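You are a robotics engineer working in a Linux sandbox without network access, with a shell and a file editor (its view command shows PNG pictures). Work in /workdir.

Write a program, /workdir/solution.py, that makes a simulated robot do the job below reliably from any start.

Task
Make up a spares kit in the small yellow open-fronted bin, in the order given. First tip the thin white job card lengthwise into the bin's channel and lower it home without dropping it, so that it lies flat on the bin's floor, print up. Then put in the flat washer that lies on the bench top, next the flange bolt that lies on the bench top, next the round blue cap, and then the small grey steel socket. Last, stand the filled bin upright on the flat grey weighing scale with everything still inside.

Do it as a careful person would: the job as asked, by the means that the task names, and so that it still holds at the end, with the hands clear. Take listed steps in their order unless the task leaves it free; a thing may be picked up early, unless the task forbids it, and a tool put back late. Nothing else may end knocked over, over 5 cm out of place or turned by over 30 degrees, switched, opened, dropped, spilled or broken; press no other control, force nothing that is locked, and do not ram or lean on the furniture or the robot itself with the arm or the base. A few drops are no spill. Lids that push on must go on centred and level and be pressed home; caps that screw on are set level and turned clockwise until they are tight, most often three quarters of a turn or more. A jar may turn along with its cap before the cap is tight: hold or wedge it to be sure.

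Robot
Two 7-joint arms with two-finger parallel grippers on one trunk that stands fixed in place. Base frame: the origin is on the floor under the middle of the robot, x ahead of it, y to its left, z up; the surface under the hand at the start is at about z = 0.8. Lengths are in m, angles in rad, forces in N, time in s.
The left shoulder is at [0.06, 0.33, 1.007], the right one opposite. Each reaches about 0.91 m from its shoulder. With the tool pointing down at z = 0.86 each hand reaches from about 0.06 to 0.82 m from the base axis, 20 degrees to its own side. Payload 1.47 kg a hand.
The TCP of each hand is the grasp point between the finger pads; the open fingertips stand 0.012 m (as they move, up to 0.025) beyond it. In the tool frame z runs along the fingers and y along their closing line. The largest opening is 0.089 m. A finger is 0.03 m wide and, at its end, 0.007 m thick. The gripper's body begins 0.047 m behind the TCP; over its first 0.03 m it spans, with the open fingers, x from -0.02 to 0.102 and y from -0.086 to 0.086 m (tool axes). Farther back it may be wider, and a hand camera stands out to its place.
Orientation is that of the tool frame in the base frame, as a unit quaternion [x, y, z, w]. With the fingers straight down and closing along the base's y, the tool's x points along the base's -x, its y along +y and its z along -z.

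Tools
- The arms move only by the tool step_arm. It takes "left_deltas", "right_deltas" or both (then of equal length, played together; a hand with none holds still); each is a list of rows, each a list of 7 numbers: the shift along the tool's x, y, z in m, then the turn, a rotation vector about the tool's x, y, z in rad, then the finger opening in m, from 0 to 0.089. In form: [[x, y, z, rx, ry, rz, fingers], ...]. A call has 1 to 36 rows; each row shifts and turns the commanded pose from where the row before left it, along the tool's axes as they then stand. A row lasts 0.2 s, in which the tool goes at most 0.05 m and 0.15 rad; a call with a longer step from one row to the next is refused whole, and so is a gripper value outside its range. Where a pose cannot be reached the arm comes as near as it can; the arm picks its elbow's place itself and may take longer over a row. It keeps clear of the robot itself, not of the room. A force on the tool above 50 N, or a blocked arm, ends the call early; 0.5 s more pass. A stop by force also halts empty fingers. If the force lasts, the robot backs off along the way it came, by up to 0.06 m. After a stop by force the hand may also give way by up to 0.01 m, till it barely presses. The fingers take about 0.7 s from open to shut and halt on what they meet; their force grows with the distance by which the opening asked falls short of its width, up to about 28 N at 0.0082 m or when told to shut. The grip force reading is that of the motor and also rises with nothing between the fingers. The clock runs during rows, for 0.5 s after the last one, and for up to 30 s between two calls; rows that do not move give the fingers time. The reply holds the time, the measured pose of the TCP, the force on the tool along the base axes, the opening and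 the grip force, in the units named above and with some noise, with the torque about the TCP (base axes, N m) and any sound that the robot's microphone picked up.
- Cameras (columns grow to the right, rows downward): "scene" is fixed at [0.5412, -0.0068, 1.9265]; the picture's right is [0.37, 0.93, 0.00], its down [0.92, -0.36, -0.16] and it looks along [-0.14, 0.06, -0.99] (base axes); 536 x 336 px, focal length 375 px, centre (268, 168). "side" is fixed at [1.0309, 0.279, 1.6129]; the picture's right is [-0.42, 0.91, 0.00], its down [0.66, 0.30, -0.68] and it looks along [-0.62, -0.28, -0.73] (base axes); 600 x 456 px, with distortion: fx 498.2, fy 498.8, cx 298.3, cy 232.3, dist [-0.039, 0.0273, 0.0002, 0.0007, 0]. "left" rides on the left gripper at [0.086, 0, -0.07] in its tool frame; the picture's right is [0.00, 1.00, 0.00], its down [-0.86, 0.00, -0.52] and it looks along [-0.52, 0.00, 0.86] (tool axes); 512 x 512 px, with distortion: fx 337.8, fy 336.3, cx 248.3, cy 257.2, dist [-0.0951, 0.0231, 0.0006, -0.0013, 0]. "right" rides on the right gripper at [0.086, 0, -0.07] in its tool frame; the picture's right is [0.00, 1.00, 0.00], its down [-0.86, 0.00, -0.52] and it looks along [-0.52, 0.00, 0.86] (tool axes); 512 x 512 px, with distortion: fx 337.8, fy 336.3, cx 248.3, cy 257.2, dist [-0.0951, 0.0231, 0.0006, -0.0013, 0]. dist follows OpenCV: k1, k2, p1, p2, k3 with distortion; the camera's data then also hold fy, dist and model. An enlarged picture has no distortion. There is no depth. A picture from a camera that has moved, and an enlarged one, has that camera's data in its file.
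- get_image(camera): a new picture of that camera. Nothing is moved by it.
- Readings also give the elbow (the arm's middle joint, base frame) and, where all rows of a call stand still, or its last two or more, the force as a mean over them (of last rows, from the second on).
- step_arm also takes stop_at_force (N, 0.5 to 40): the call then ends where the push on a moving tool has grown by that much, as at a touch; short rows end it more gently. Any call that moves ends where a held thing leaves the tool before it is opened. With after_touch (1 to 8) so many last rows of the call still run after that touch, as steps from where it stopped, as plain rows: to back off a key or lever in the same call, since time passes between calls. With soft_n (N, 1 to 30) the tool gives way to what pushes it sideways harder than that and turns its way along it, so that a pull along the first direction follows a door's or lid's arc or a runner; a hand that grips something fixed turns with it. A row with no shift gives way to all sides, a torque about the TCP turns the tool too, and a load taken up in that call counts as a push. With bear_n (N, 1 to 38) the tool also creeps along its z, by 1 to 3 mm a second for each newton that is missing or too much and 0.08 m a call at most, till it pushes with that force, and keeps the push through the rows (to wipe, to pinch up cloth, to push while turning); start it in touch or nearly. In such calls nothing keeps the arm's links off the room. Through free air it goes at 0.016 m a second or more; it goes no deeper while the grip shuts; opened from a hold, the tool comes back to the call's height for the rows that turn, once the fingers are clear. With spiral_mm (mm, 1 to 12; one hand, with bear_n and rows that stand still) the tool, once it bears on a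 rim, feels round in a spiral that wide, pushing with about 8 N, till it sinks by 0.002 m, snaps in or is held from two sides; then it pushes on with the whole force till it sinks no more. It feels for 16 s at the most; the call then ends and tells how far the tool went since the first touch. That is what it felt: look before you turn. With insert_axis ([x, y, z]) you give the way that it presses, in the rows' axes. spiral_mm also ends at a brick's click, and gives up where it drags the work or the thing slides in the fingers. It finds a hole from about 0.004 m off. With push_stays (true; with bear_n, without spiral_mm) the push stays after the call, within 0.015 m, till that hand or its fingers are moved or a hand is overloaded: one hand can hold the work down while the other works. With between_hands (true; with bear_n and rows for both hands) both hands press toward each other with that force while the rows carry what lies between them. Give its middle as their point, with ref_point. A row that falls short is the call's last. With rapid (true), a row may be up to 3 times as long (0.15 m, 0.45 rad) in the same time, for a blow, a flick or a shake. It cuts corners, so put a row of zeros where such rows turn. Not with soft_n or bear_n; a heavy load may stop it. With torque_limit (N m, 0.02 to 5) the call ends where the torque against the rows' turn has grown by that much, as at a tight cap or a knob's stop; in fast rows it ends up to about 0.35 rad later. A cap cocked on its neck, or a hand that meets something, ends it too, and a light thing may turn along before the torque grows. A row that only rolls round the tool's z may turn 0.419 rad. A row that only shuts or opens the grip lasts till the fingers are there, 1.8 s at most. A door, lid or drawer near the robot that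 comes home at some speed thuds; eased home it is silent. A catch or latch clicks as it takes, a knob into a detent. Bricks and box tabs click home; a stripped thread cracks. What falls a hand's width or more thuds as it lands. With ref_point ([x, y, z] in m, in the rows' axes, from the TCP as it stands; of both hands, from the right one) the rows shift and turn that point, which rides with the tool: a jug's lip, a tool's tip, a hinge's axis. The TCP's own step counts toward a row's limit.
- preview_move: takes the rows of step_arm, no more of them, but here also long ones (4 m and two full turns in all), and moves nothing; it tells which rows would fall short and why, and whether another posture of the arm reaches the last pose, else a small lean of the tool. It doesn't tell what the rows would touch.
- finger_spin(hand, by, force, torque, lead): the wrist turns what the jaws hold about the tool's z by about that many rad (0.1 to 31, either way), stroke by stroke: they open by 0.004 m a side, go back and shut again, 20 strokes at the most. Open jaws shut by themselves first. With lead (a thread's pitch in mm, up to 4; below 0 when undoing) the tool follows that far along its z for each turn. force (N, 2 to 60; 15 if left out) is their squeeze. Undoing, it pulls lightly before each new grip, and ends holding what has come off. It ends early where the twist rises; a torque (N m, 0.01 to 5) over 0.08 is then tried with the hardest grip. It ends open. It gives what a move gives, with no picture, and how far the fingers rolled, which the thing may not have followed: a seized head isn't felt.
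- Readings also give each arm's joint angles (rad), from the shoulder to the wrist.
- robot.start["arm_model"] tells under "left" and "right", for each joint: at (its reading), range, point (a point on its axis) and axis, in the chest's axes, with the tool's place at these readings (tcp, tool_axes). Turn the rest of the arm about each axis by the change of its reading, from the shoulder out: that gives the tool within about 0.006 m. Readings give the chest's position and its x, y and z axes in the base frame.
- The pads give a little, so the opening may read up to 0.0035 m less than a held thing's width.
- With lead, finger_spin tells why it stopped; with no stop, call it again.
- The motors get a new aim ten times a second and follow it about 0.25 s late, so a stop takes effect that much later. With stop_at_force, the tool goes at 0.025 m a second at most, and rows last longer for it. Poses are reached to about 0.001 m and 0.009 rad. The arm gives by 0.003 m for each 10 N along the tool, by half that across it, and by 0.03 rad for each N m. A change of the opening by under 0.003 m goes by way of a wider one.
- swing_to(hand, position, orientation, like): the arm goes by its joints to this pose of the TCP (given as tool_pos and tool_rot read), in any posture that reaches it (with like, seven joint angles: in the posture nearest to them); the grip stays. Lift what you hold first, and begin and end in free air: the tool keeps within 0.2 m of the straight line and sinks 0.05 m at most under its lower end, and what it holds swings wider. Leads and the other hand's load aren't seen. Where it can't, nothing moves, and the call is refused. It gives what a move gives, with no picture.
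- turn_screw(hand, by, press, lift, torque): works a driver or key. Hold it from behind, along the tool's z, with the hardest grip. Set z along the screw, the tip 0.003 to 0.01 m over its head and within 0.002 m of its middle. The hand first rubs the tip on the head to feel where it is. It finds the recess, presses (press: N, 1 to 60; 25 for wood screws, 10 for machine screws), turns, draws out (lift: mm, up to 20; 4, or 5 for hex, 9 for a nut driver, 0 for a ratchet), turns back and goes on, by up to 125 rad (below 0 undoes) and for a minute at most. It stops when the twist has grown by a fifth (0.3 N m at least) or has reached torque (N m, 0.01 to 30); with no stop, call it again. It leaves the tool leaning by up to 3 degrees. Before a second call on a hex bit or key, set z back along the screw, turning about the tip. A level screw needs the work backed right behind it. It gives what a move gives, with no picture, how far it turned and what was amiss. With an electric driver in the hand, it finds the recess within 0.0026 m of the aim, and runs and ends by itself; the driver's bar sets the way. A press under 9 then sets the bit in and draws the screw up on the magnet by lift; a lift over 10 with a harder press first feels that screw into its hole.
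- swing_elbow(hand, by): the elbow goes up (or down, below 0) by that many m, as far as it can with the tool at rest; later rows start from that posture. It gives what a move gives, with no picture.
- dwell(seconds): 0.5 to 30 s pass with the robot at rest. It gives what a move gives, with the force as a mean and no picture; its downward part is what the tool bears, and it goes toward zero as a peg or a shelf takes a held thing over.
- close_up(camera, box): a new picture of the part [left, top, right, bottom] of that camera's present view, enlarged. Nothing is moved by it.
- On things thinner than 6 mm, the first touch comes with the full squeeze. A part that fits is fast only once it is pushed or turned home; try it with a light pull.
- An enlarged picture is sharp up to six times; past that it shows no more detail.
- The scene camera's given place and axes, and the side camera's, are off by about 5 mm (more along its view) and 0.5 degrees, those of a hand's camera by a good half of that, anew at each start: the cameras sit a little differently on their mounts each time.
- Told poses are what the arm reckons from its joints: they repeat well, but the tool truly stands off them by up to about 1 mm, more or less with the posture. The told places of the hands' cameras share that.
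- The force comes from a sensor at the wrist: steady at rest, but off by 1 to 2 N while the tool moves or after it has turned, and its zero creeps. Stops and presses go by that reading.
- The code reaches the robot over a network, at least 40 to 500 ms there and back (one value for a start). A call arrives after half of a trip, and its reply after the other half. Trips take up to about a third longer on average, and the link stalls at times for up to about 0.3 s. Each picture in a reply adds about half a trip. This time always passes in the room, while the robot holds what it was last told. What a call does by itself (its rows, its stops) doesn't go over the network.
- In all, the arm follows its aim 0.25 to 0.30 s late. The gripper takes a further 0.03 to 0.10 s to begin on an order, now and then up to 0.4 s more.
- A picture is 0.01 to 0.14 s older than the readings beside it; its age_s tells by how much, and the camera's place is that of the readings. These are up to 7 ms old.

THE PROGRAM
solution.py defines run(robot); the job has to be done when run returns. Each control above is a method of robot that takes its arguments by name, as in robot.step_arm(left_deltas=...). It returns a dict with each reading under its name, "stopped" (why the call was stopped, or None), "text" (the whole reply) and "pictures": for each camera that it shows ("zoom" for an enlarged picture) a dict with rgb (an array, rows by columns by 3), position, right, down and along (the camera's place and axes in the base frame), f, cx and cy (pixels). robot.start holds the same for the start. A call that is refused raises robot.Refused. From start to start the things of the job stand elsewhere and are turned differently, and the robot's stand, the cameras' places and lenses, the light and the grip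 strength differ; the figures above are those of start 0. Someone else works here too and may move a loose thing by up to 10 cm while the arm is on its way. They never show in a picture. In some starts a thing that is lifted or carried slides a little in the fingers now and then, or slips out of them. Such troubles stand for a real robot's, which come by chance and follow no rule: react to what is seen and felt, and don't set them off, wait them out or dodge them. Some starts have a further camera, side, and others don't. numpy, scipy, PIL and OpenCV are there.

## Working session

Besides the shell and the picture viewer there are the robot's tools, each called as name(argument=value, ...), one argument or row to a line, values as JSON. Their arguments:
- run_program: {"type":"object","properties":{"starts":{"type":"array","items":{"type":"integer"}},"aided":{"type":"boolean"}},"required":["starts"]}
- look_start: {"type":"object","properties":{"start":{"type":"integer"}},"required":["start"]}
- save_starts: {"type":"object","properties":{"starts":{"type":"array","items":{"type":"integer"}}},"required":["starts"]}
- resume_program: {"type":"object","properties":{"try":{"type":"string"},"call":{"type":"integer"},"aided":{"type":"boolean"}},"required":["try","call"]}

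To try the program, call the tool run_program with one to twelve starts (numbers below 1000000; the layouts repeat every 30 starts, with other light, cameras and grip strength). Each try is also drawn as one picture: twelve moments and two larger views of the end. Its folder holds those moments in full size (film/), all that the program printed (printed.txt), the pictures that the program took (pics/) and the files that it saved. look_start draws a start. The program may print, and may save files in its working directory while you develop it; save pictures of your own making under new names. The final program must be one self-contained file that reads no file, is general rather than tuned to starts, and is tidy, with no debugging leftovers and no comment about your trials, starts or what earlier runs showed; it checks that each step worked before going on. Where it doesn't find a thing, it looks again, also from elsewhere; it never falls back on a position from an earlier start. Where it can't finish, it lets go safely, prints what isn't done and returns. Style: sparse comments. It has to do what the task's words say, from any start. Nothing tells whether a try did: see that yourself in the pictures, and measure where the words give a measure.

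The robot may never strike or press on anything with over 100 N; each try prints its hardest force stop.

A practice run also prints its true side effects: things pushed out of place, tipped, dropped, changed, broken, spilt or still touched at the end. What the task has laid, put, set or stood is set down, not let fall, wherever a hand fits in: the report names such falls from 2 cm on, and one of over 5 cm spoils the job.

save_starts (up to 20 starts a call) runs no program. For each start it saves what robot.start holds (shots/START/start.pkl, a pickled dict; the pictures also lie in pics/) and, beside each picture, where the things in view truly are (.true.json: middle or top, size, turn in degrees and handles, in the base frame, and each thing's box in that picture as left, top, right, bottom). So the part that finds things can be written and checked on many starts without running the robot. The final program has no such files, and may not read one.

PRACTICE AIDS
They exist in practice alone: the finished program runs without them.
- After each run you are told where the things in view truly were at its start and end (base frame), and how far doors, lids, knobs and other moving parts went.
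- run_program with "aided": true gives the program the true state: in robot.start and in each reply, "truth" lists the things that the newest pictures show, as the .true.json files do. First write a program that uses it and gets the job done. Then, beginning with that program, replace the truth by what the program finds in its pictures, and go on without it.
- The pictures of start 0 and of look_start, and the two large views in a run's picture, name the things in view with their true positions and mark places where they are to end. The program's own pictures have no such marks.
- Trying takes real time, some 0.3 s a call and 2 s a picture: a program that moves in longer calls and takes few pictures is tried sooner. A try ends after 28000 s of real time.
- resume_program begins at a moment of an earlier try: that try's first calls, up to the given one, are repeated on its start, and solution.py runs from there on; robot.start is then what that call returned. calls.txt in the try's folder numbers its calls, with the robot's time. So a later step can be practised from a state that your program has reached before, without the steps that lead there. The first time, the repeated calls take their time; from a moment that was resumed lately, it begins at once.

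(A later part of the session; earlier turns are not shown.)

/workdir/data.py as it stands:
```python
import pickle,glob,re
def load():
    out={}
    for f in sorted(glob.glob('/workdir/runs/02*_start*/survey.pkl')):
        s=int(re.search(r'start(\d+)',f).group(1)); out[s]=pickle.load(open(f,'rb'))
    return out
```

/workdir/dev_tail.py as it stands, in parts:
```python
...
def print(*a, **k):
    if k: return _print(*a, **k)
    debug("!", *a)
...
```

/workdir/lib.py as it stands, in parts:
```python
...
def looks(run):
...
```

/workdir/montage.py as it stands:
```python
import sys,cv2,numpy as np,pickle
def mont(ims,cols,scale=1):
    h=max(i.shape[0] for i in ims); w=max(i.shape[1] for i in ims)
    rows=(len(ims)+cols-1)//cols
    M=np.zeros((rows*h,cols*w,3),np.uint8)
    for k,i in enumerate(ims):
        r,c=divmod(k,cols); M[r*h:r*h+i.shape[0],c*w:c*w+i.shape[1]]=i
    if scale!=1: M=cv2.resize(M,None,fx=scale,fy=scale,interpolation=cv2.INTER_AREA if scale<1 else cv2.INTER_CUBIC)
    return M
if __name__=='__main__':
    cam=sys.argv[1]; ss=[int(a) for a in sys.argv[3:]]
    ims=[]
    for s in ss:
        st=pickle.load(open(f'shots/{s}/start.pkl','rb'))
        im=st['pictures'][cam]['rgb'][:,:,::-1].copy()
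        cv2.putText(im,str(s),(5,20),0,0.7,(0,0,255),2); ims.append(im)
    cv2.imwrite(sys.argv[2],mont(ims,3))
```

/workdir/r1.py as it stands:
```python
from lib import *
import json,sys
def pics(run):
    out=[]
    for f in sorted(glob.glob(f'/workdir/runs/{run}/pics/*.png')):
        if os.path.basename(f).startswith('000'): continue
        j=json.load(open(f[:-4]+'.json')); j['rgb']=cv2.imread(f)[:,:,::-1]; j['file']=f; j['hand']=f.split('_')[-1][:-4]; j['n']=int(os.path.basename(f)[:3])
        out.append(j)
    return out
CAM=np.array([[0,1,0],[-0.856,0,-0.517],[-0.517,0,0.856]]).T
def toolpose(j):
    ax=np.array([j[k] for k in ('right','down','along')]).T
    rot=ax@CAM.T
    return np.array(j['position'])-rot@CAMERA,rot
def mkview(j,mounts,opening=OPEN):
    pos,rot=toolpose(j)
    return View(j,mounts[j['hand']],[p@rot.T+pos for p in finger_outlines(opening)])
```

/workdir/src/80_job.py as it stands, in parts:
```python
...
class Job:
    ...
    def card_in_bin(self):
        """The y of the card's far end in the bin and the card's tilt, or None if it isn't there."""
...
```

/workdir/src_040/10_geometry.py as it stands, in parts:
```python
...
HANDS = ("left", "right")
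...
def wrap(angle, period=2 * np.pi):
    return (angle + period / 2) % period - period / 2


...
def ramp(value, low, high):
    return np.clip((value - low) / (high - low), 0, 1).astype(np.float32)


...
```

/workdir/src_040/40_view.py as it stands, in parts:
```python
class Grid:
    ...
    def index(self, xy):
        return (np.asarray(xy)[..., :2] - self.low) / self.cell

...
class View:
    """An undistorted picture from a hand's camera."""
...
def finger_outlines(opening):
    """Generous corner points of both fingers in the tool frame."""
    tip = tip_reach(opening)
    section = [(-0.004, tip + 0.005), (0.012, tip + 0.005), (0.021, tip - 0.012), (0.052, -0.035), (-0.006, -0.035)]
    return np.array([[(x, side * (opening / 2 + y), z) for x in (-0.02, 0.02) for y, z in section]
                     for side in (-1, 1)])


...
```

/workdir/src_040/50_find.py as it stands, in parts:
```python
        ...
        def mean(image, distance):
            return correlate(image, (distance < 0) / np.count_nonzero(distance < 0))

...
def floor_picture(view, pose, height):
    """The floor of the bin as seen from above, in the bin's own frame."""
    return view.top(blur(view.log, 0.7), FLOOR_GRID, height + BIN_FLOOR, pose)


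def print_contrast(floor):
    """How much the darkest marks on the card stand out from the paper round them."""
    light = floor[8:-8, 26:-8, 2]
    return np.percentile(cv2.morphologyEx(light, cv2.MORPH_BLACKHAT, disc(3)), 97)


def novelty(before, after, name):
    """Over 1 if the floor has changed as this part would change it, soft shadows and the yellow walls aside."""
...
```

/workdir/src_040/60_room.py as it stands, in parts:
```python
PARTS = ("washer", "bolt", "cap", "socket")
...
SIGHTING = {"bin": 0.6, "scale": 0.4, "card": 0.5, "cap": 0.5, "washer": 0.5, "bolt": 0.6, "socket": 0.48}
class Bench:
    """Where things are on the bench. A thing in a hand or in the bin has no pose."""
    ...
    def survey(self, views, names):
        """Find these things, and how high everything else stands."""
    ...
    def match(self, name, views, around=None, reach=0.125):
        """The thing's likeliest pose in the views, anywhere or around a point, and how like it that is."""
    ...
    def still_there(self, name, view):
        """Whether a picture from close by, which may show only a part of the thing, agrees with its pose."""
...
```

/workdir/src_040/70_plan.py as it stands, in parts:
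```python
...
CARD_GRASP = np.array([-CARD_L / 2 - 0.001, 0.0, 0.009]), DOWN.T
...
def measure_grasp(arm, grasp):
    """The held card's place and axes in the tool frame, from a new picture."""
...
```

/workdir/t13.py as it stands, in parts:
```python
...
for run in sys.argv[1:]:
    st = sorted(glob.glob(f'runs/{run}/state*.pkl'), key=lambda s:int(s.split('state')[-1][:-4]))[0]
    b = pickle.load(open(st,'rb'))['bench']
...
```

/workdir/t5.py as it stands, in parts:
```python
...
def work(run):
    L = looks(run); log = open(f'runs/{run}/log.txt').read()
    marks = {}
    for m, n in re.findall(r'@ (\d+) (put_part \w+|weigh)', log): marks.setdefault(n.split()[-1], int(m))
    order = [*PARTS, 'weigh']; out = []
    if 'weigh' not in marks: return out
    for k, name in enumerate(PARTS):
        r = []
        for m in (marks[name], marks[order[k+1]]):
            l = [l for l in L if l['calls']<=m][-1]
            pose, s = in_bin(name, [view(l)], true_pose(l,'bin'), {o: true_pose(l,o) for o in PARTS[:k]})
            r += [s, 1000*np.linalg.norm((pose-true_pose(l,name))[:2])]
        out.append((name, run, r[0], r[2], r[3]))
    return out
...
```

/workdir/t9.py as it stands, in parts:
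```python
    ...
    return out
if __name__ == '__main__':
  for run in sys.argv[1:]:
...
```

View /workdir/v/a143.png

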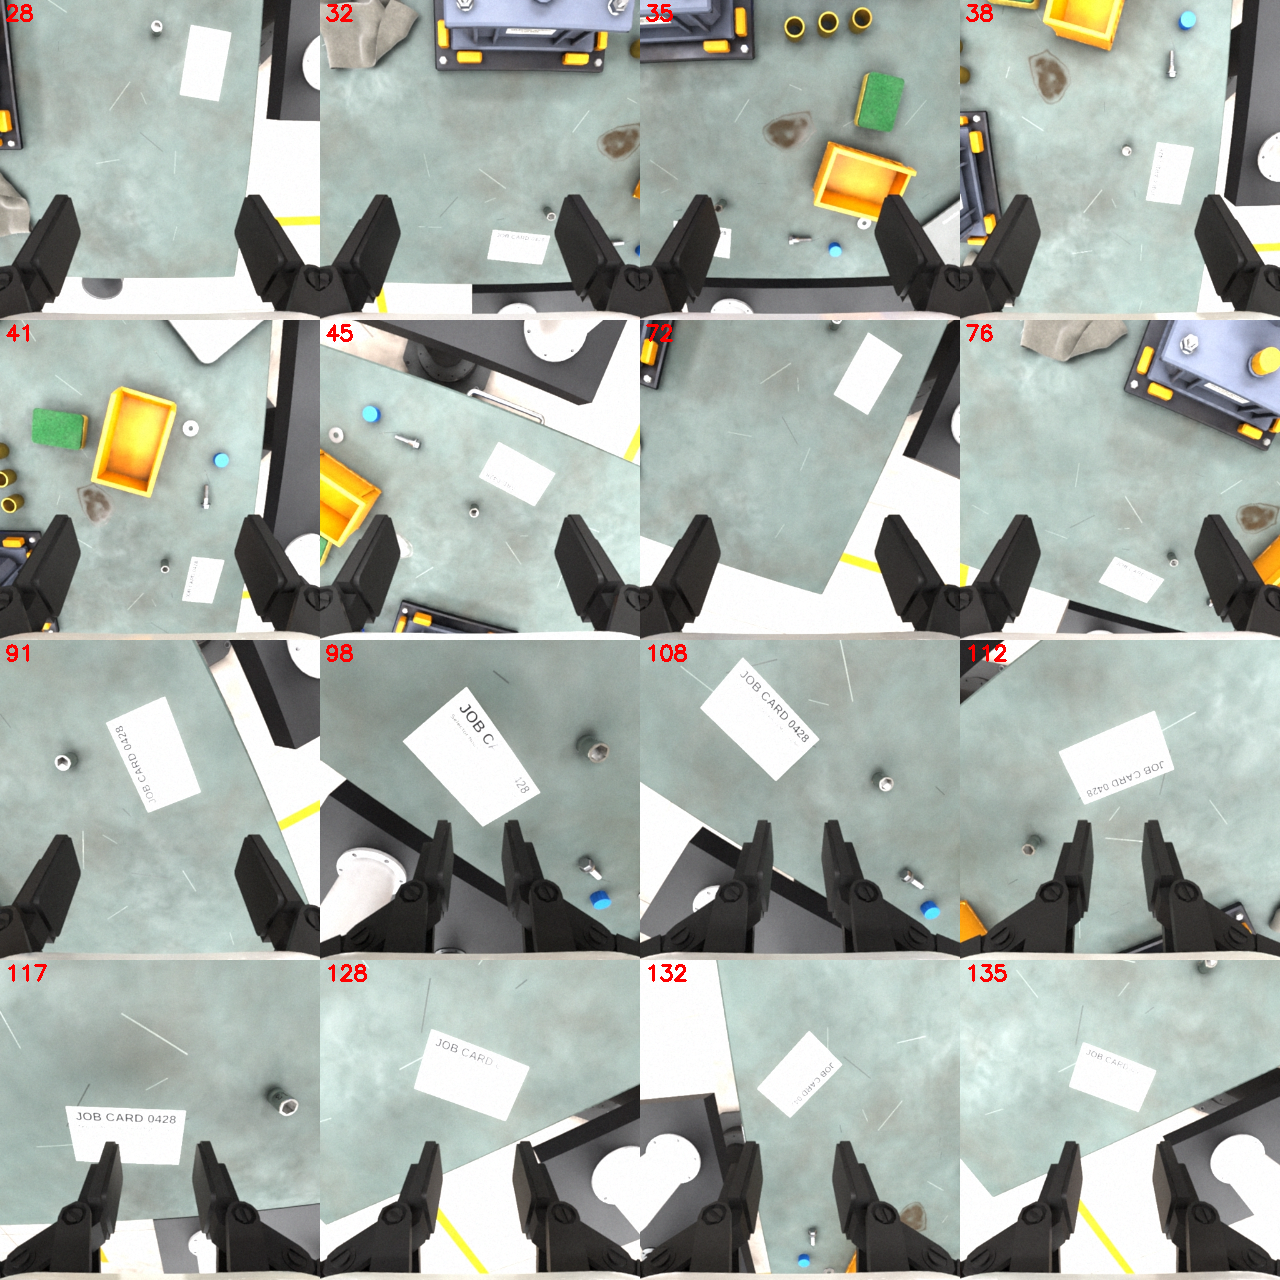

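```bash
cd /workdir; ls runs | sed 's/_start.*//' | sort | uniq -c | tr '\n' ' '; echo; ls shots | wc -l; du -sh runs; nproc; free -g | head -2; cat > r2.py <<'E'
from r1 import *
import re
seen={}
for d in sorted(glob.glob('runs/0*_start*')):
    s=int(d.split('start')[1].split('_')[0]) if re.match(r'\d+$',d.split('start')[1]) else None
    if s is None or int(d[5:8])<27: continue
    if len(glob.glob(d+'/pics/*.png'))<20: continue
    seen[s]=d
res=[]
for s,d in seen.items():
    for hand in HANDS:
        fs=[f for f in sorted(glob.glob(f'{d}/pics/*_{hand}.png')) if not os.path.basename(f).startswith('000')][:6]
        cs=[]
        for f in fs:
            im=cv2.GaussianBlur(cv2.imread(f),(0,0),2)[:300:4,::4].reshape(-1,3)[:,::-1].astype(float)
            g=im[(im[:,1]>im[:,0]-2)&(im[:,1]>40)&(im.min(1)<235)&(np.ptp(np.log(im+12),axis=1)<.45)]
            if len(g)>500: cs.append(np.median(g,0))
        if cs: res.append((np.median(cs,0)[1],np.max(cs,0)[1],s,hand,np.median(cs,0),d))
res.sort(key=lambda r:r[0])
print(len(res))
for r in res[:10]+res[-16:]: print(r)
print(np.percentile([r[0] for r in res],[5,25,50,75,95]))
pickle.dump(res,open('expo.pkl','wb'))
E
python3 r2.py
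```

```text
      1 003       1 004       1 005       1 006       1 007       1 008       1 009       1 010       1 011       1 012       1 013       1 014       1 015       1 016       1 017       1 018       1 019       8 020       2 021       1 022       1 023       1 024       2 025       3 026       4 027       6 028       6 029       7 030      12 031       1 032       1 033       4 034       6 035       6 036       4 037       1 038       6 039      12 040      12 041 
30
3.1G	runs
2
               total        used        free      shared  buff/cache   available
Mem:               3           0           3           0           0           3
141
(np.float64(105.5), np.float64(113.0), 52, 'left', array([102.5, 105.5,  93. ]), 'runs/030_start52')
(np.float64(107.0), np.float64(107.0), 117, 'left', array([108., 107.,  90.]), 'runs/039_start117')
(np.float64(108.0), np.float64(115.0), 36, 'left', array([ 99.5, 108. ,  98. ]), 'runs/036_start36')
(np.float64(108.0), np.float64(120.0), 138, 'left', array([102. , 108. , 104.5]), 'runs/041_start138')
(np.float64(109.0), np.float64(113.0), 34, 'left', array([ 99.5, 109. , 106. ]), 'runs/028_start34')
(np.float64(109.0), np.float64(115.0), 136, 'left', array([105., 109., 103.]), 'runs/041_start136')
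(np.float64(109.5), np.float64(118.0), 119, 'right', array([ 98.5, 109.5, 100.5]), 'runs/039_start119')
(np.float64(110.0), np.float64(127.0), 109, 'right', array([101.5, 110. , 103.5]), 'runs/036_start109')
(np.float64(110.0), np.float64(119.0), 125, 'right', array([ 99.5, 110. , 111.5]), 'runs/040_start125')
(np.float64(114.0), np.float64(125.0), 107, 'left', array([105.5, 114. , 110. ]), 'runs/035_start107')
(np.float64(153.0), np.float64(160.0), 43, 'right', array([144., 153., 147.]), 'runs/027_start43')
(np.float64(153.5), np.float64(166.0), 35, 'right', array([145. , 153.5, 147. ]), 'runs/028_start35')
(np.float64(155.5), np.float64(160.0), 120, 'right', array([142.5, 155.5, 149.5]), 'runs/039_start120')
(np.float64(157.0), np.float64(165.0), 46, 'left', array([138.5, 157. , 154.5]), 'runs/030_start46')
(np.float64(157.0), np.float64(167.0), 111, 'right', array([154., 157., 149.]), 'runs/038_start111')
(np.float64(158.0), np.float64(167.0), 47, 'right', array([154., 158., 141.]), 'runs/027_start47')
(np.float64(158.5), np.float64(166.0), 39, 'right', array([149.5, 158.5, 144.5]), 'runs/029_start39')
(np.float64(159.0), np.float64(171.0), 37, 'right', array([158., 159., 143.]), 'runs/028_start37')
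(np.float64(159.0), np.float64(169.0), 53, 'right', array([151., 159., 149.]), 'runs/030_start53')
(np.float64(162.0), np.float64(180.0), 38, 'right', array([141., 162., 173.]), 'runs/029_start38')
(np.float64(162.0), np.float64(168.0), 60, 'right', array([156.5, 162. , 143. ]), 'runs/031_start60')
(np.float64(162.0), np.float64(182.0), 133, 'right', array([153.5, 162. , 144. ]), 'runs/041_start133')
(np.float64(165.0), np.float64(170.0), 102, 'right', array([144.5, 165. , 166. ]), 'runs/034_start102')
(np.float64(166.5), np.float64(175.0), 139, 'right', array([162.5, 166.5, 146. ]), 'runs/041_start139')
(np.float64(179.0), np.float64(186.0), 132, 'right', array([159.5, 179. , 176. ]), 'runs/040_start132')
(np.float64(195.0), np.float64(207.0), 143, 'left', array([181., 195., 188.]), 'runs/041_start143')
[110.  123.  133.  144.5 159. ]
```

save_starts(
  starts=[200,201,202,203,204,205,206,207,208,209,210,211,212,213,214,215,216,217,218,219],
)

```text
shots/200: start.pkl, pics/000_scene.true.json, pics/000_right.true.json, pics/000_left.true.json, pics/000_side.true.json
shots/201: start.pkl, pics/000_scene.true.json, pics/000_right.true.json, pics/000_left.true.json, pics/000_side.true.json
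shots/202: start.pkl, pics/000_scene.true.json, pics/000_right.true.json, pics/000_left.true.json, pics/000_side.true.json
shots/203: start.pkl, pics/000_scene.true.json, pics/000_right.true.json, pics/000_left.true.json, pics/000_side.true.json
shots/204: start.pkl, pics/000_scene.true.json, pics/000_right.true.json, pics/000_left.true.json, pics/000_side.true.json
shots/205: start.pkl, pics/000_scene.true.json, pics/000_right.true.json, pics/000_left.true.json, pics/000_side.true.json
shots/206: start.pkl, pics/000_scene.true.json, pics/000_right.true.json, pics/000_left.true.json, pics/000_side.true.json
shots/207: start.pkl, pics/000_scene.true.json, pics/000_right.true.json, pics/000_left.true.json, pics/000_side.true.json
shots/208: start.pkl, pics/000_scene.true.json, pics/000_right.true.json, pics/000_left.true.json, pics/000_side.true.json
shots/209: start.pkl, pics/000_scene.true.json, pics/000_right.true.json, pics/000_left.true.json, pics/000_side.true.json
shots/210: start.pkl, pics/000_scene.true.json, pics/000_right.true.json, pics/000_left.true.json, pics/000_side.true.json
shots/211: start.pkl, pics/000_scene.true.json, pics/000_right.true.json, pics/000_left.true.json, pics/000_side.true.json
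shots/212: start.pkl, pics/000_scene.true.json, pics/000_right.true.json, pics/000_left.true.json, pics/000_side.true.json
shots/213: start.pkl, pics/000_scene.true.json, pics/000_right.true.json, pics/000_left.true.json, pics/000_side.true.json
shots/214: start.pkl, pics/000_scene.true.json, pics/000_right.true.json, pics/000_left.true.json, pics/000_side.true.json
shots/215: start.pkl, pics/000_scene.true.json, pics/000_right.true.json, pics/000_left.true.json, pics/000_side.true.json
shots/216: start.pkl, pics/000_scene.true.json, pics/000_right.true.json, pics/000_left.true.json, pics/000_side.true.json
shots/217: start.pkl, pics/000_scene.true.json, pics/000_right.true.json, pics/000_left.true.json, pics/000_side.true.json
shots/218: start.pkl, pics/000_scene.true.json, pics/000_right.true.json, pics/000_left.true.json, pics/000_side.true.json
shots/219: start.pkl, pics/000_scene.true.json, pics/000_right.true.json, pics/000_left.true.json, pics/000_side.true.json
```

```bash
cd /workdir; python3 - <<'E'
from r1 import *
P={j['n']:j for j in pics('041_start143')}
for n,(x,y) in {28:(330,100),128:(240,200),91:(260,180),98:(240,200)}.items():
    p=P[n]['rgb'][y-8:y+8,x-8:x+8].reshape(-1,3); print(n,p.mean(0),p.std(0),p.min(0),p.max(0))
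E
sed -n 1,60p runs/040_start132/log.txt | grep '#' | head -30; grep -c . runs/040_start132/log.txt; cat t16.py | head -50
```

```text
28 [254.1171875  254.09765625 254.2578125 ] [1.36714286 1.37295102 1.21350534] [247 248 249] [255 255 255]
128 [254.09375    254.1796875  254.18359375] [1.36609331 1.23385571 1.16988764] [249 249 250] [255 255 255]
91 [253.94140625 254.07421875 253.91015625] [1.46857857 1.3997626  1.38199018] [248 249 250] [255 255 255]
98 [253.9296875  254.03515625 254.12890625] [1.51649057 1.55206968 1.35604275] [246 245 247] [255 255 255]
   # [35] spot bin far  [0.57  0.001 3.145] 0.93 err [0 1] 0d
   # [35] spot scale far  [ 0.405 -0.35   1.641] 0.72 err [0 1] -1d
   # [35] spot card far  [0.52  0.407 0.989] 0.89 err [1 0] -0d
   # [35] spot cap far  [0.468 0.075 0.   ] 0.8 err [0 0]
   # [35] spot washer far  [0.589 0.154 0.   ] 0.89 err [0 0]
   # [35] spot bolt far  [0.327 0.117 1.004] 0.71 err [1 0] 2d
   # [35] spot socket far  [0.629 0.235 0.   ] 0.76 err [0 0]
   # [35] @ 35 put_card
   # [38] spot card   [0.52  0.407 0.989] 0.9 err [1 0] -0d
   # [42] still card   [0.519 0.407 0.987] 1.0 err [0 0] -0d
   # [48] turn_card left 1 -0.4944 [0.4882 0.4415 0.4944]
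   # [51]   ~ card [0.519, 0.407, 0.8] -> [0.485, 0.443, 0.8] 35.0 0
   # [51] spot card   [0.486 0.442 0.601] 0.89 err [ 1 -1] -1d
   # [54] still card   [0.485 0.442 0.6  ] 1.0 err [ 0 -1] -1d
   # [60] turn_card left 1 -0.6014 [0.4689 0.4961 0.    ]
356
from lib import *
import json, re, pickle
np.set_printoptions(precision=3, suppress=True, linewidth=200)
R=[]; g=Bench().grid; C=g.centres()
def dist(cl,h,p): return round(float(g.lookup(cv2.distanceTransform(np.uint8(cl<h),cv2.DIST_L2,5)*g.cell,p)),3)
for d in sorted(glob.glob('runs/0[23]*')):
    try: S=[pickle.load(open(f,'rb')) for f in glob.glob(d+'/state*.pkl')]; b=min(S,key=lambda s:s['calls'])['bench']
    except: continue
    for n in PARTS:
        if n in b['poses']: R.append((dist(b['clutter'],0.1,b['poses'][n]),dist(b['clutter'],0.05,b['poses'][n]),dist(b['clutter'],0.015,b['poses'][n]),d[5:],n))
for k in range(3): print([ (r[k],r[3],r[4]) for r in sorted(R,key=lambda r:r[k])[:8]])
for run,st,ps in (("037_start111",432,[(0.67,-0.417),(0.753,-0.417),(0.761,-0.422)]),("037_start113",426,[(0.695,-0.417)])):
    b=pickle.load(open(f'runs/{run}/state{st}.pkl','rb'))['bench']
    print([[dist(b['clutter'],h,np.array(p)) for h in (0.1,0.05,0.015)] for p in ps])
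```

```bash
cd /workdir; md5sum solution.py final_041.py; cat > r3.py <<'E'
import pickle,glob,sys,numpy as np,cv2,os
def stats(im):
    b=cv2.GaussianBlur(im,(0,0),2)[:300:3,::3].reshape(-1,3).astype(float)
    l=np.log(b+12)
    g=b[(b[:,1]>b[:,0]-1)&(b[:,1]>50)&(b.min(1)<238)&(np.ptp(l,axis=1)<.45)]
    f=im[:300].astype(np.float32).mean(2); d=f-cv2.GaussianBlur(f,(0,0),1.5)
    return (np.median(g,0) if len(g)>1500 else np.zeros(3)),len(g),1.48*np.median(np.abs(d)),np.percentile(np.abs(d),99.7)
R=[]
for d in glob.glob('shots/*'):
    s=int(os.path.basename(d))
    for h in ('left','right'):
        im=cv2.imread(f'{d}/pics/000_{h}.png')[:,:,::-1]
        R.append((s,h,*stats(np.ascontiguousarray(im))))
R=[r for r in R if r[2].any()]
print(len(R))
for name,key in (('level',lambda r:r[2][1]),('r/g',lambda r:r[2][0]/r[2][1]),('b/g',lambda r:r[2][2]/r[2][1]),('noise',lambda r:r[4]/r[2][1]),('sharp',lambda r:r[5])):
    S=sorted(R,key=key)
    print(name,[(r[0],r[1][0],round(float(key(r)),3)) for r in S[:6]],'...',[(r[0],r[1][0],round(float(key(r)),3)) for r in S[-8:]])
E
python3 r3.py
```

```text
5c32809137ac8f9ee7038a7772b2a90c  solution.py
5c32809137ac8f9ee7038a7772b2a90c  final_041.py
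97
level [(4, 'l', 93.0), (217, 'l', 99.0), (5, 'r', 101.0), (1, 'r', 102.0), (1, 'l', 103.0), (11, 'r', 104.0)] ... [(29, 'r', 153.0), (20, 'r', 153.0), (202, 'r', 154.0), (206, 'r', 154.0), (218, 'r', 156.0), (22, 'r', 158.0), (0, 'r', 161.0), (0, 'l', 163.0)]
r/g [(212, 'l', 0.852), (215, 'l', 0.865), (212, 'r', 0.871), (22, 'l', 0.875), (18, 'l', 0.876), (15, 'l', 0.879)] ... [(6, 'r', 0.981), (20, 'l', 0.983), (21, 'l', 0.983), (26, 'r', 0.984), (2, 'l', 0.992), (210, 'r', 0.992), (16, 'l', 0.993), (210, 'l', 1.0)]
b/g [(207, 'l', 0.858), (25, 'r', 0.863), (11, 'r', 0.865), (14, 'r', 0.877), (207, 'r', 0.879), (25, 'l', 0.885)] ... [(15, 'l', 1.019), (202, 'r', 1.026), (215, 'l', 1.029), (18, 'r', 1.034), (3, 'l', 1.035), (212, 'r', 1.05), (12, 'r', 1.051), (212, 'l', 1.074)]
noise [(27, 'r', 0.005), (17, 'r', 0.006), (208, 'l', 0.006), (206, 'l', 0.006), (29, 'l', 0.006), (0, 'l', 0.006)] ... [(216, 'l', 0.015), (214, 'r', 0.015), (201, 'r', 0.017), (2, 'r', 0.017), (4, 'r', 0.018), (19, 'l', 0.019), (26, 'r', 0.02), (9, 'r', 0.02)]
sharp [(29, 'r', 19.089), (1, 'r', 20.244), (200, 'r', 20.522), (16, 'r', 20.557), (25, 'l', 21.142), (3, 'l', 21.815)] ... [(219, 'l', 60.76), (15, 'l', 60.85), (202, 'l', 61.067), (28, 'l', 61.224), (201, 'r', 62.302), (209, 'l', 62.778), (22, 'l', 66.358), (27, 'l', 66.625)]
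```

```bash
cd /workdir; grep '#' runs/040_start132/log.txt | sed -n 15,75p | cut -c1-130
```

```text
   # [60] turn_card left 1 -0.6014 [0.4689 0.4961 0.    ]
   # [63]   ~ card [0.485, 0.443, 0.8] -> [0.474, 0.497, 0.8] 0.0 0
   # [63] spot card   [0.474 0.497 0.001] 0.89 err [0 0] 0d
   # [67] still card   [0.475 0.496 0.002] 1.0 err [ 1 -1] 0d
   # [73] drag_card left [0.3305 0.5567 0.001 ]
   # [76]   ~ card [0.474, 0.497, 0.8] -> [0.411, 0.527, 0.8] 0.0 0
   # [76] spot card   [0.411 0.526 0.003] 0.9 err [ 0 -1] 0d
   # [79] still card   [0.411 0.526 0.004] 1.0 err [ 0 -1] 0d
   # [85] drag_card left [0.3305 0.5463 0.003 ]
   # [88]   ~ card [0.411, 0.527, 0.8] -> [0.337, 0.547, 0.8] 0.0 0
   # [88] spot card   [ 0.338  0.547 -0.   ] 0.91 err [1 0] -0d
   # [91] spot bin   [0.57  0.002 3.139] 1.0 err [0 2] -0d
   # [95] still bin   [0.571 0.001 3.14 ] 0.87 err [1 1] -0d
   # [104] carry_bin left [ 0.5099 -0.0884  3.1393]
   # [106]   ~ bin [0.57, 0.002, 0.837] -> [0.511, -0.089, 0.837] 180.0 0
   # [106] spot bin   [ 0.511 -0.089  3.137] 0.9 err [0 2] -0d
   # [108] spot bin   [ 0.511 -0.089  3.138] 0.91 err [0 2] -0d
   # [113] still card   [0.338 0.547 0.   ] 1.0 err [1 0] 0d
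   # [119]   ~ card [0.337, 0.547, 0.8] -> [0.467, 0.547, 0.953] 0.0 1
   # [123]   ~ card [0.467, 0.547, 0.953] -> [0.512, -0.047, 0.935] -90.0 19
   # [123] still bin   [ 0.512 -0.091  3.139] 0.77 err [1 0] -0d
   # [131]   ~ card [0.512, -0.047, 0.935] -> [0.51, -0.047, 0.824] -90.0 19
   # [131] spot bin   [ 0.511 -0.089  3.138] 0.82 err [0 2] -0d
   # [131] card in bin [ 0.0011  0.0181 -0.0006  0.3409] 1.0
   # [135] still bin   [ 0.512 -0.086  3.136] 0.74 err [1 5] -0d
   # [142]   ~ card [0.51, -0.047, 0.824] -> [0.511, -0.105, 0.804] -90.0 0
   # [142] spot bin   [ 0.511 -0.092  3.141] 0.99 err [0 2] -0d
   # [142] card in bin [ 0.0003  0.0757 -0.0041  0.0007] 0.9894
   # [142] @ 142 put_part washer
   # [146] spot washer   [0.589 0.154 0.   ] 0.84 err [0 0]
   # [149] spot bin   [ 0.511 -0.093  3.14 ] 0.86 err [0 1] -0d
   # [153] still washer   [0.589 0.154 0.   ] 0.89 err [0 0]
   # [176] washer held 0.026
   # [181]   ~ washer [0.589, 0.154, 0.801] -> [0.529, -0.057, 0.901] -60.0 0
   # [181] still bin   [ 0.511 -0.092  3.143] 0.83 err [0 2] 0d
   # [184] washer set at -0.0001
   # [192]   ~ washer [0.529, -0.057, 0.901] -> [0.529, -0.057, 0.805] -60.0 0
   # [192] spot bin   [ 0.511 -0.093  3.14 ] 0.74 err [0 1] -0d
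   # [192] novelty 1.6657
   # [192] @ 192 put_part bolt
   # [195] spot bolt   [0.326 0.118 1.004] 0.74 err [0 1] 2d
   # [198] spot bin   [ 0.511 -0.093  3.14 ] 0.82 err [0 1] -0d
   # [202] still bolt   [0.327 0.119 0.96 ] 0.95 err [1 2] 0d
   # [207] bolt held 0.01
   # [212]   ~ bolt [0.326, 0.117, 0.808] -> [0.499, -0.108, 0.907] 90.0 1
   # [212] still bin   [ 0.511 -0.092  3.142] 0.83 err [0 2] 0d
   # [215] bolt set at -0.0001
   # [223]   ~ bolt [0.499, -0.108, 0.907] -> [0.499, -0.11, 0.812] 90.0 1
   # [223] spot bin   [ 0.511 -0.095  3.14 ] 0.81 err [0 1] -0d
   # [223] novelty 2.9097
   # [223] @ 223 put_part cap
   # [226] spot cap   [0.468 0.076 0.   ] 0.98 err [0 1]
   # [229] spot bin   [ 0.511 -0.095  3.139] 0.84 err [0 1] -0d
   # [233] still cap   [0.468 0.075 0.   ] 0.94 err [0 0]
   # [235] cap held 0.0268
   # [240]   ~ cap [0.468, 0.075, 0.808] -> [0.492, -0.061, 0.908] -104.0 1
   # [240] still bin   [ 0.511 -0.094  3.141] 0.87 err [0 2] -0d
   # [243] cap set at -0.0001
   # [250]   ~ cap [0.492, -0.061, 0.908] -> [0.492, -0.061, 0.812] -103.0 0
   # [250] spot bin   [ 0.511 -0.095  3.14 ] 0.77 err [0 1] -0d
   # [250] novelty 2.4079
```

```bash
cd /workdir; cat > r4.py <<'E'
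from lib import *
import re,sys,collections
np.set_printoptions(precision=3,suppress=True,linewidth=200)
cv2.setNumThreads(1)
MODES={'same':(None,(1,1,1),0,0),'bright':(200,(1,1,1),0,0),'brighter':(212,(1,1,1),0,0),'dark':(82,(1,1,1),2,0),
       'warm':('keep',(1.03,1,0.82),0,0),'cool':('keep',(0.82,1,1.1),0,0),'rough':(None,(1,1,1),4,0.9),
       'brightcool':(195,(0.84,1,1.08),0,0),'brightwarm':(195,(1.0,1,0.85),0,0)}
rng=np.random.default_rng(0)
def level(L,hand):
    cs=[]
    for l in L[:11]:
        if l['hand']!=hand: continue
        im=cv2.GaussianBlur(cv2.imread(l['file']),(0,0),2)[:300:4,::4].reshape(-1,3)[:,::-1].astype(float)
        cs.append(np.median(im[(im[:,1]>im[:,0]-2)&(im[:,1]>40)&(im.min(1)<235)&(np.ptp(np.log(im+12),axis=1)<.45)],0))
    return np.median(cs,0)
def replay(run,mode,out):
    L=looks(run); tgt,cast,noise,bl=MODES[mode]
    mounts={h:np.zeros(6) for h in HANDS}; gain={}; cams={}
    for h in HANDS:
        c=level(L,h)
        if cast==(1,1,1): gain[h]=np.ones(3)*(1 if tgt is None else tgt/c[1])
        else: gain[h]=np.array(cast)*(c[1] if tgt=='keep' else tgt)/c
    def V(l,past=True):
        im=cv2.imread(l['file'])[:,:,::-1].astype(np.float32)
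        g=gain[l['hand']]
        im=im*(1+(np.maximum(g,1)/g-1)*ramp(im,235,252)*(mode not in('dark',)))*g
        if bl: im=cv2.GaussianBlur(im,(0,0),bl)
        im=np.clip(im,0,255)+rng.normal(0,max(noise,1.0),im.shape)
        im=np.uint8(np.clip(np.rint(im),0,255))
        hid=[p@l['pose'][1].T+l['pose'][0] for p in [*finger_outlines(l['opening'])]+([l['load'][1]] if l.get('load') and past else [])]
        return mk(dict(l['pic'],rgb=im),l['hand'],hid)
    def mk(pic,h,hid):
        if 'Camera' in globals():
            if h not in cams: cams[h]=Camera()
            return View(pic,cams[h],hid)
        return View(pic,mounts[h],hid)
    lines=[x.split('#',1)[1].strip() for x in open(f'runs/{run}/log.txt') if '#' in x]
    b=Bench(); sc={}
    spot0=Bench.spot
    def spot(self,name,views,*w):
        pose,score=self.match(name,views,*w); sc[name]=pose,score
        if score>SIGHTING[name]: self.poses[name]=pose
        return score>SIGHTING[name]
    Bench.spot=spot
    try: b.survey([V(l) for l in L[:11]],list(SIGHTING))
    except Failed as e: out['edge'].append((0,0,run,0)); return
    finally: Bench.spot=spot0
    out['edge'].append((1,1000*abs(wrap(b.edge,0.05)),run,0))
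    st=min((pickle.load(open(f,'rb')) for f in glob.glob(f'runs/{run}/state*.pkl')),key=lambda s:s['calls'])['bench']
    for n,(p,s) in sc.items(): out['far '+n].append((s/SIGHTING[n],1000*np.linalg.norm((p-st['poses'][n])[:2]),run,0))
    room=b.room(); extra=((b.clutter>0.01)&(st['clutter']<=0.01)).sum()*4/100; lost=((b.clutter<=0.01)&(st['clutter']>0.02)).sum()*4/100
    out['clutter+'].append((1,extra,run,0)); out['clutter-'].append((1,lost,run,0))
    b.poses=dict(st['poses'])
    by={l['calls']:l for l in L}; fl=[]; part=None; lastv=None
    for x in lines:
        c=int(x[1:x.index(']')]); t=x[x.index(']')+1:].split()
        m=re.match(r'\[\d+\] (spot|still) (\w+) (far)? (NO)? \[([^\]]*)\]',x)
        if t[0]=='@' and t[2]=='put_part': part=t[3]
        if len(t)>1 and t[1]=='held': b.poses.pop(t[0],None); before=fl[-1]
        if m and not m[3] and not m[4] and c in by:
            n=m[2]; p=np.array(m[5].split(),float); v=lastv=V(by[c]); b.poses[n]=p
            if m[1]=='spot':
                q,s=b.match(n,[v],p,0.006 if n in PARTS else 0.025)
                out['spot '+n].append((s/SIGHTING[n],1000*np.linalg.norm((q-p)[:2]),run,c))
                if n=='bin': fl.append(floor_picture(v,q,0.0)); lastq=q
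            else:
                got=[]; globals()['debug']=lambda *a: got.append(a)
                import lib; lib.debug=globals()['debug']; Bench.still_there.__globals__['debug']=globals()['debug']
                b.still_there(n,v); q,s=got[-1][3:5]
                out['still '+n].append((s/SIGHTING[n]/0.7,1000*np.linalg.norm((q-p)[:2]),run,c))
        if t[0]=='novelty': out['novel '+part].append((novelty(before,fl[-1],part),0,run,c))
        if t[:3]==['card','in','bin']:
            ref=np.array(x[x.rindex('[')+1:x.rindex(']')].split(),float)
            class J: view=lastv; locate=staticmethod(lambda n:lastq)
            got=[]; Job.card_in_bin.__globals__['debug']=lambda *a: got.append(a)
            Job.card_in_bin(J); vals,s=got[-1][1:3]
            out['card in bin'].append((s/0.6,1000*abs(vals[1]-ref[1]),run,c)); out['card tilt'].append((1,1000*abs(vals[3]-ref[3]),run,c))
            if ref[3]<0.06: out['print'].append((print_contrast(fl[-1])/0.06,0,run,c))
    for l in L:
        if l.get('load') and l['load'][0]=='card':
            class A:
                look=staticmethod(lambda past_load: V(l,False)); pose=staticmethod(lambda: l['pose'])
            try: g=measure_grasp(A,CARD_GRASP); 
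            except Retry: out['grasp'].append((0,0,run,l['calls'])); continue
            t=l['truth']['card']; out['grasp'].append((1,1000*np.linalg.norm(l['pose'][0]+l['pose'][1]@g[0]-t['centre']),run,l['calls']))
if __name__=='__main__':
    runs=[os.path.basename(d) for d in sorted(glob.glob('runs/040_start*'))][::int(os.environ.get('STEP',1))]
    for mode in sys.argv[1:]:
        out=collections.defaultdict(list)
        for r in runs: replay(r,mode,out)
        print('==',mode)
        for k in sorted(out):
            a=np.array([v[:2] for v in out[k]],float); w=out[k][a[:,0].argmin()]; e=out[k][a[:,1].argmax()]
            print(f"{k:13s} n={len(a):3d} bad={int((a[:,0]<1).sum()):2d} min={a[:,0].min():.2f} ({w[2][-3:]}:{w[3]}) med={np.median(a[:,0]):.2f}  err max={a[:,1].max():.1f} ({e[2][-3:]}:{e[3]})",flush=True)
E
export OMP_NUM_THREADS=1 OPENBLAS_NUM_THREADS=1; time ( (STEP=2 python3 r4.py same > o_same.txt 2>&1 &  STEP=2 python3 r4.py bright > o_bright.txt 2>&1; wait) ); paste o_same.txt o_bright.txt | column -t -s$'\t'
```

```text
real	1m48.173s
user	2m56.012s
sys	0m3.607s
bash: column: command not found
```

```bash
cd /workdir; cat o_same.txt o_bright.txt
```

```text
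== same
card in bin   n= 12 bad= 0 min=1.43 (125:157) med=1.64  err max=0.1 (123:144)
card tilt     n= 12 bad= 0 min=1.00 (121:158) med=1.00  err max=2.0 (123:144)
clutter+      n=  6 bad= 0 min=1.00 (121:0) med=1.00  err max=2.6 (121:0)
clutter-      n=  6 bad= 0 min=1.00 (121:0) med=1.00  err max=2.4 (129:0)
edge          n=  6 bad= 0 min=1.00 (121:0) med=1.00  err max=2.0 (121:0)
far bin       n=  6 bad= 0 min=1.41 (123:0) med=1.47  err max=0.0 (127:0)
far bolt      n=  6 bad= 0 min=1.49 (121:0) med=1.69  err max=0.4 (123:0)
far cap       n=  6 bad= 0 min=1.72 (125:0) med=1.77  err max=0.0 (127:0)
far card      n=  6 bad= 0 min=1.82 (127:0) med=1.84  err max=0.0 (127:0)
far scale     n=  6 bad= 0 min=2.06 (123:0) med=2.15  err max=0.1 (123:0)
far socket    n=  6 bad= 0 min=1.48 (131:0) med=1.52  err max=0.1 (121:0)
far washer    n=  6 bad= 0 min=1.73 (131:0) med=1.82  err max=0.0 (127:0)
grasp         n= 18 bad= 0 min=1.00 (121:147) med=1.00  err max=2.1 (131:117)
novel bolt    n=  6 bad= 0 min=2.02 (125:239) med=2.63  err max=0.0 (121:237)
novel cap     n=  6 bad= 0 min=1.62 (123:248) med=1.92  err max=0.0 (121:267)
novel socket  n=  6 bad= 0 min=1.53 (121:294) med=1.93  err max=0.0 (121:294)
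novel washer  n=  6 bad= 0 min=1.29 (127:161) med=1.72  err max=0.0 (121:206)
print         n=  6 bad= 0 min=4.18 (125:157) med=7.27  err max=0.0 (121:170)
spot bin      n= 91 bad= 0 min=1.14 (127:132) med=1.37  err max=0.7 (131:105)
spot bolt     n=  7 bad= 0 min=1.46 (127:185) med=1.55  err max=1.0 (131:177)
spot cap      n=  6 bad= 0 min=1.94 (127:215) med=1.96  err max=0.5 (121:241)
spot card     n= 32 bad= 0 min=1.78 (121:116) med=1.83  err max=0.7 (131:75)
spot scale    n=  6 bad= 0 min=1.74 (121:296) med=1.89  err max=0.6 (123:280)
spot socket   n=  6 bad= 0 min=1.40 (123:252) med=1.61  err max=0.3 (121:270)
spot washer   n=  6 bad= 0 min=1.06 (131:142) med=1.62  err max=0.5 (129:133)
still bin     n= 45 bad= 0 min=1.49 (123:137) med=1.97  err max=0.7 (125:310)
still bolt    n=  6 bad= 0 min=2.10 (129:188) med=2.32  err max=1.8 (127:192)
still cap     n=  6 bad= 0 min=2.68 (129:220) med=2.69  err max=0.6 (125:252)
still card    n= 32 bad= 0 min=2.86 (121:41) med=2.86  err max=0.7 (127:97)
still scale   n=  6 bad= 0 min=2.57 (129:285) med=3.05  err max=0.0 (121:307)
still socket  n=  6 bad= 0 min=1.63 (127:249) med=2.39  err max=0.7 (127:249)
still washer  n=  6 bad= 0 min=2.16 (127:136) med=2.38  err max=0.6 (121:183)
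== bright
card in bin   n=  8 bad= 0 min=1.52 (131:139) med=1.62  err max=1.5 (131:128)
card tilt     n=  8 bad= 0 min=1.00 (121:158) med=1.00  err max=17.1 (121:158)
clutter+      n=  4 bad= 0 min=1.00 (121:0) med=1.00  err max=1330.8 (129:0)
clutter-      n=  4 bad= 0 min=1.00 (121:0) med=1.00  err max=182.6 (131:0)
edge          n=  6 bad= 2 min=0.00 (123:0) med=1.00  err max=2.0 (121:0)
far bin       n=  4 bad= 1 min=0.94 (127:0) med=1.16  err max=2.1 (131:0)
far bolt      n=  4 bad= 0 min=1.42 (121:0) med=1.54  err max=1.4 (127:0)
far cap       n=  4 bad= 0 min=1.36 (131:0) med=1.47  err max=1.2 (129:0)
far card      n=  4 bad= 0 min=1.02 (121:0) med=1.36  err max=0.5 (121:0)
far scale     n=  4 bad= 0 min=1.79 (131:0) med=2.02  err max=1.1 (129:0)
far socket    n=  4 bad= 0 min=1.41 (129:0) med=1.48  err max=0.2 (121:0)
far washer    n=  4 bad= 0 min=1.33 (131:0) med=1.42  err max=0.7 (131:0)
grasp         n= 12 bad= 0 min=1.00 (121:147) med=1.00  err max=2.5 (131:117)
novel bolt    n=  4 bad= 0 min=1.00 (121:237) med=1.65  err max=0.0 (121:237)
novel cap     n=  4 bad= 0 min=1.44 (131:232) med=1.97  err max=0.0 (121:267)
novel socket  n=  4 bad= 0 min=1.54 (127:266) med=1.95  err max=0.0 (121:294)
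novel washer  n=  4 bad= 2 min=0.58 (129:177) med=0.97  err max=0.0 (121:206)
print         n=  4 bad= 0 min=3.72 (131:139) med=8.16  err max=0.0 (121:170)
spot bin      n= 61 bad= 0 min=1.00 (131:270) med=1.32  err max=10.4 (131:91)
spot bolt     n=  5 bad= 0 min=1.44 (121:210) med=1.46  err max=1.0 (131:177)
spot cap      n=  4 bad= 0 min=1.69 (121:241) med=1.92  err max=1.0 (121:241)
spot card     n= 21 bad= 7 min=0.00 (121:103) med=1.16  err max=37.2 (121:116)
spot scale    n=  4 bad= 0 min=1.67 (121:296) med=1.92  err max=3.4 (131:267)
spot socket   n=  4 bad= 0 min=1.49 (127:242) med=1.64  err max=0.5 (121:270)
spot washer   n=  4 bad= 0 min=1.02 (131:142) med=1.20  err max=0.8 (129:133)
still bin     n= 30 bad= 0 min=1.22 (127:118) med=1.89  err max=6.3 (131:274)
still bolt    n=  4 bad= 0 min=2.08 (129:188) med=2.36  err max=1.3 (127:192)
still cap     n=  4 bad= 0 min=2.04 (129:220) med=2.50  err max=2.5 (129:220)
still card    n= 21 bad= 0 min=1.78 (121:140) med=2.68  err max=1.2 (127:53)
still scale   n=  4 bad= 0 min=2.52 (129:285) med=2.84  err max=0.0 (121:307)
still socket  n=  4 bad= 0 min=1.64 (127:249) med=2.25  err max=1.1 (127:249)
still washer  n=  4 bad= 0 min=1.84 (129:140) med=1.96  err max=0.9 (129:140)
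```

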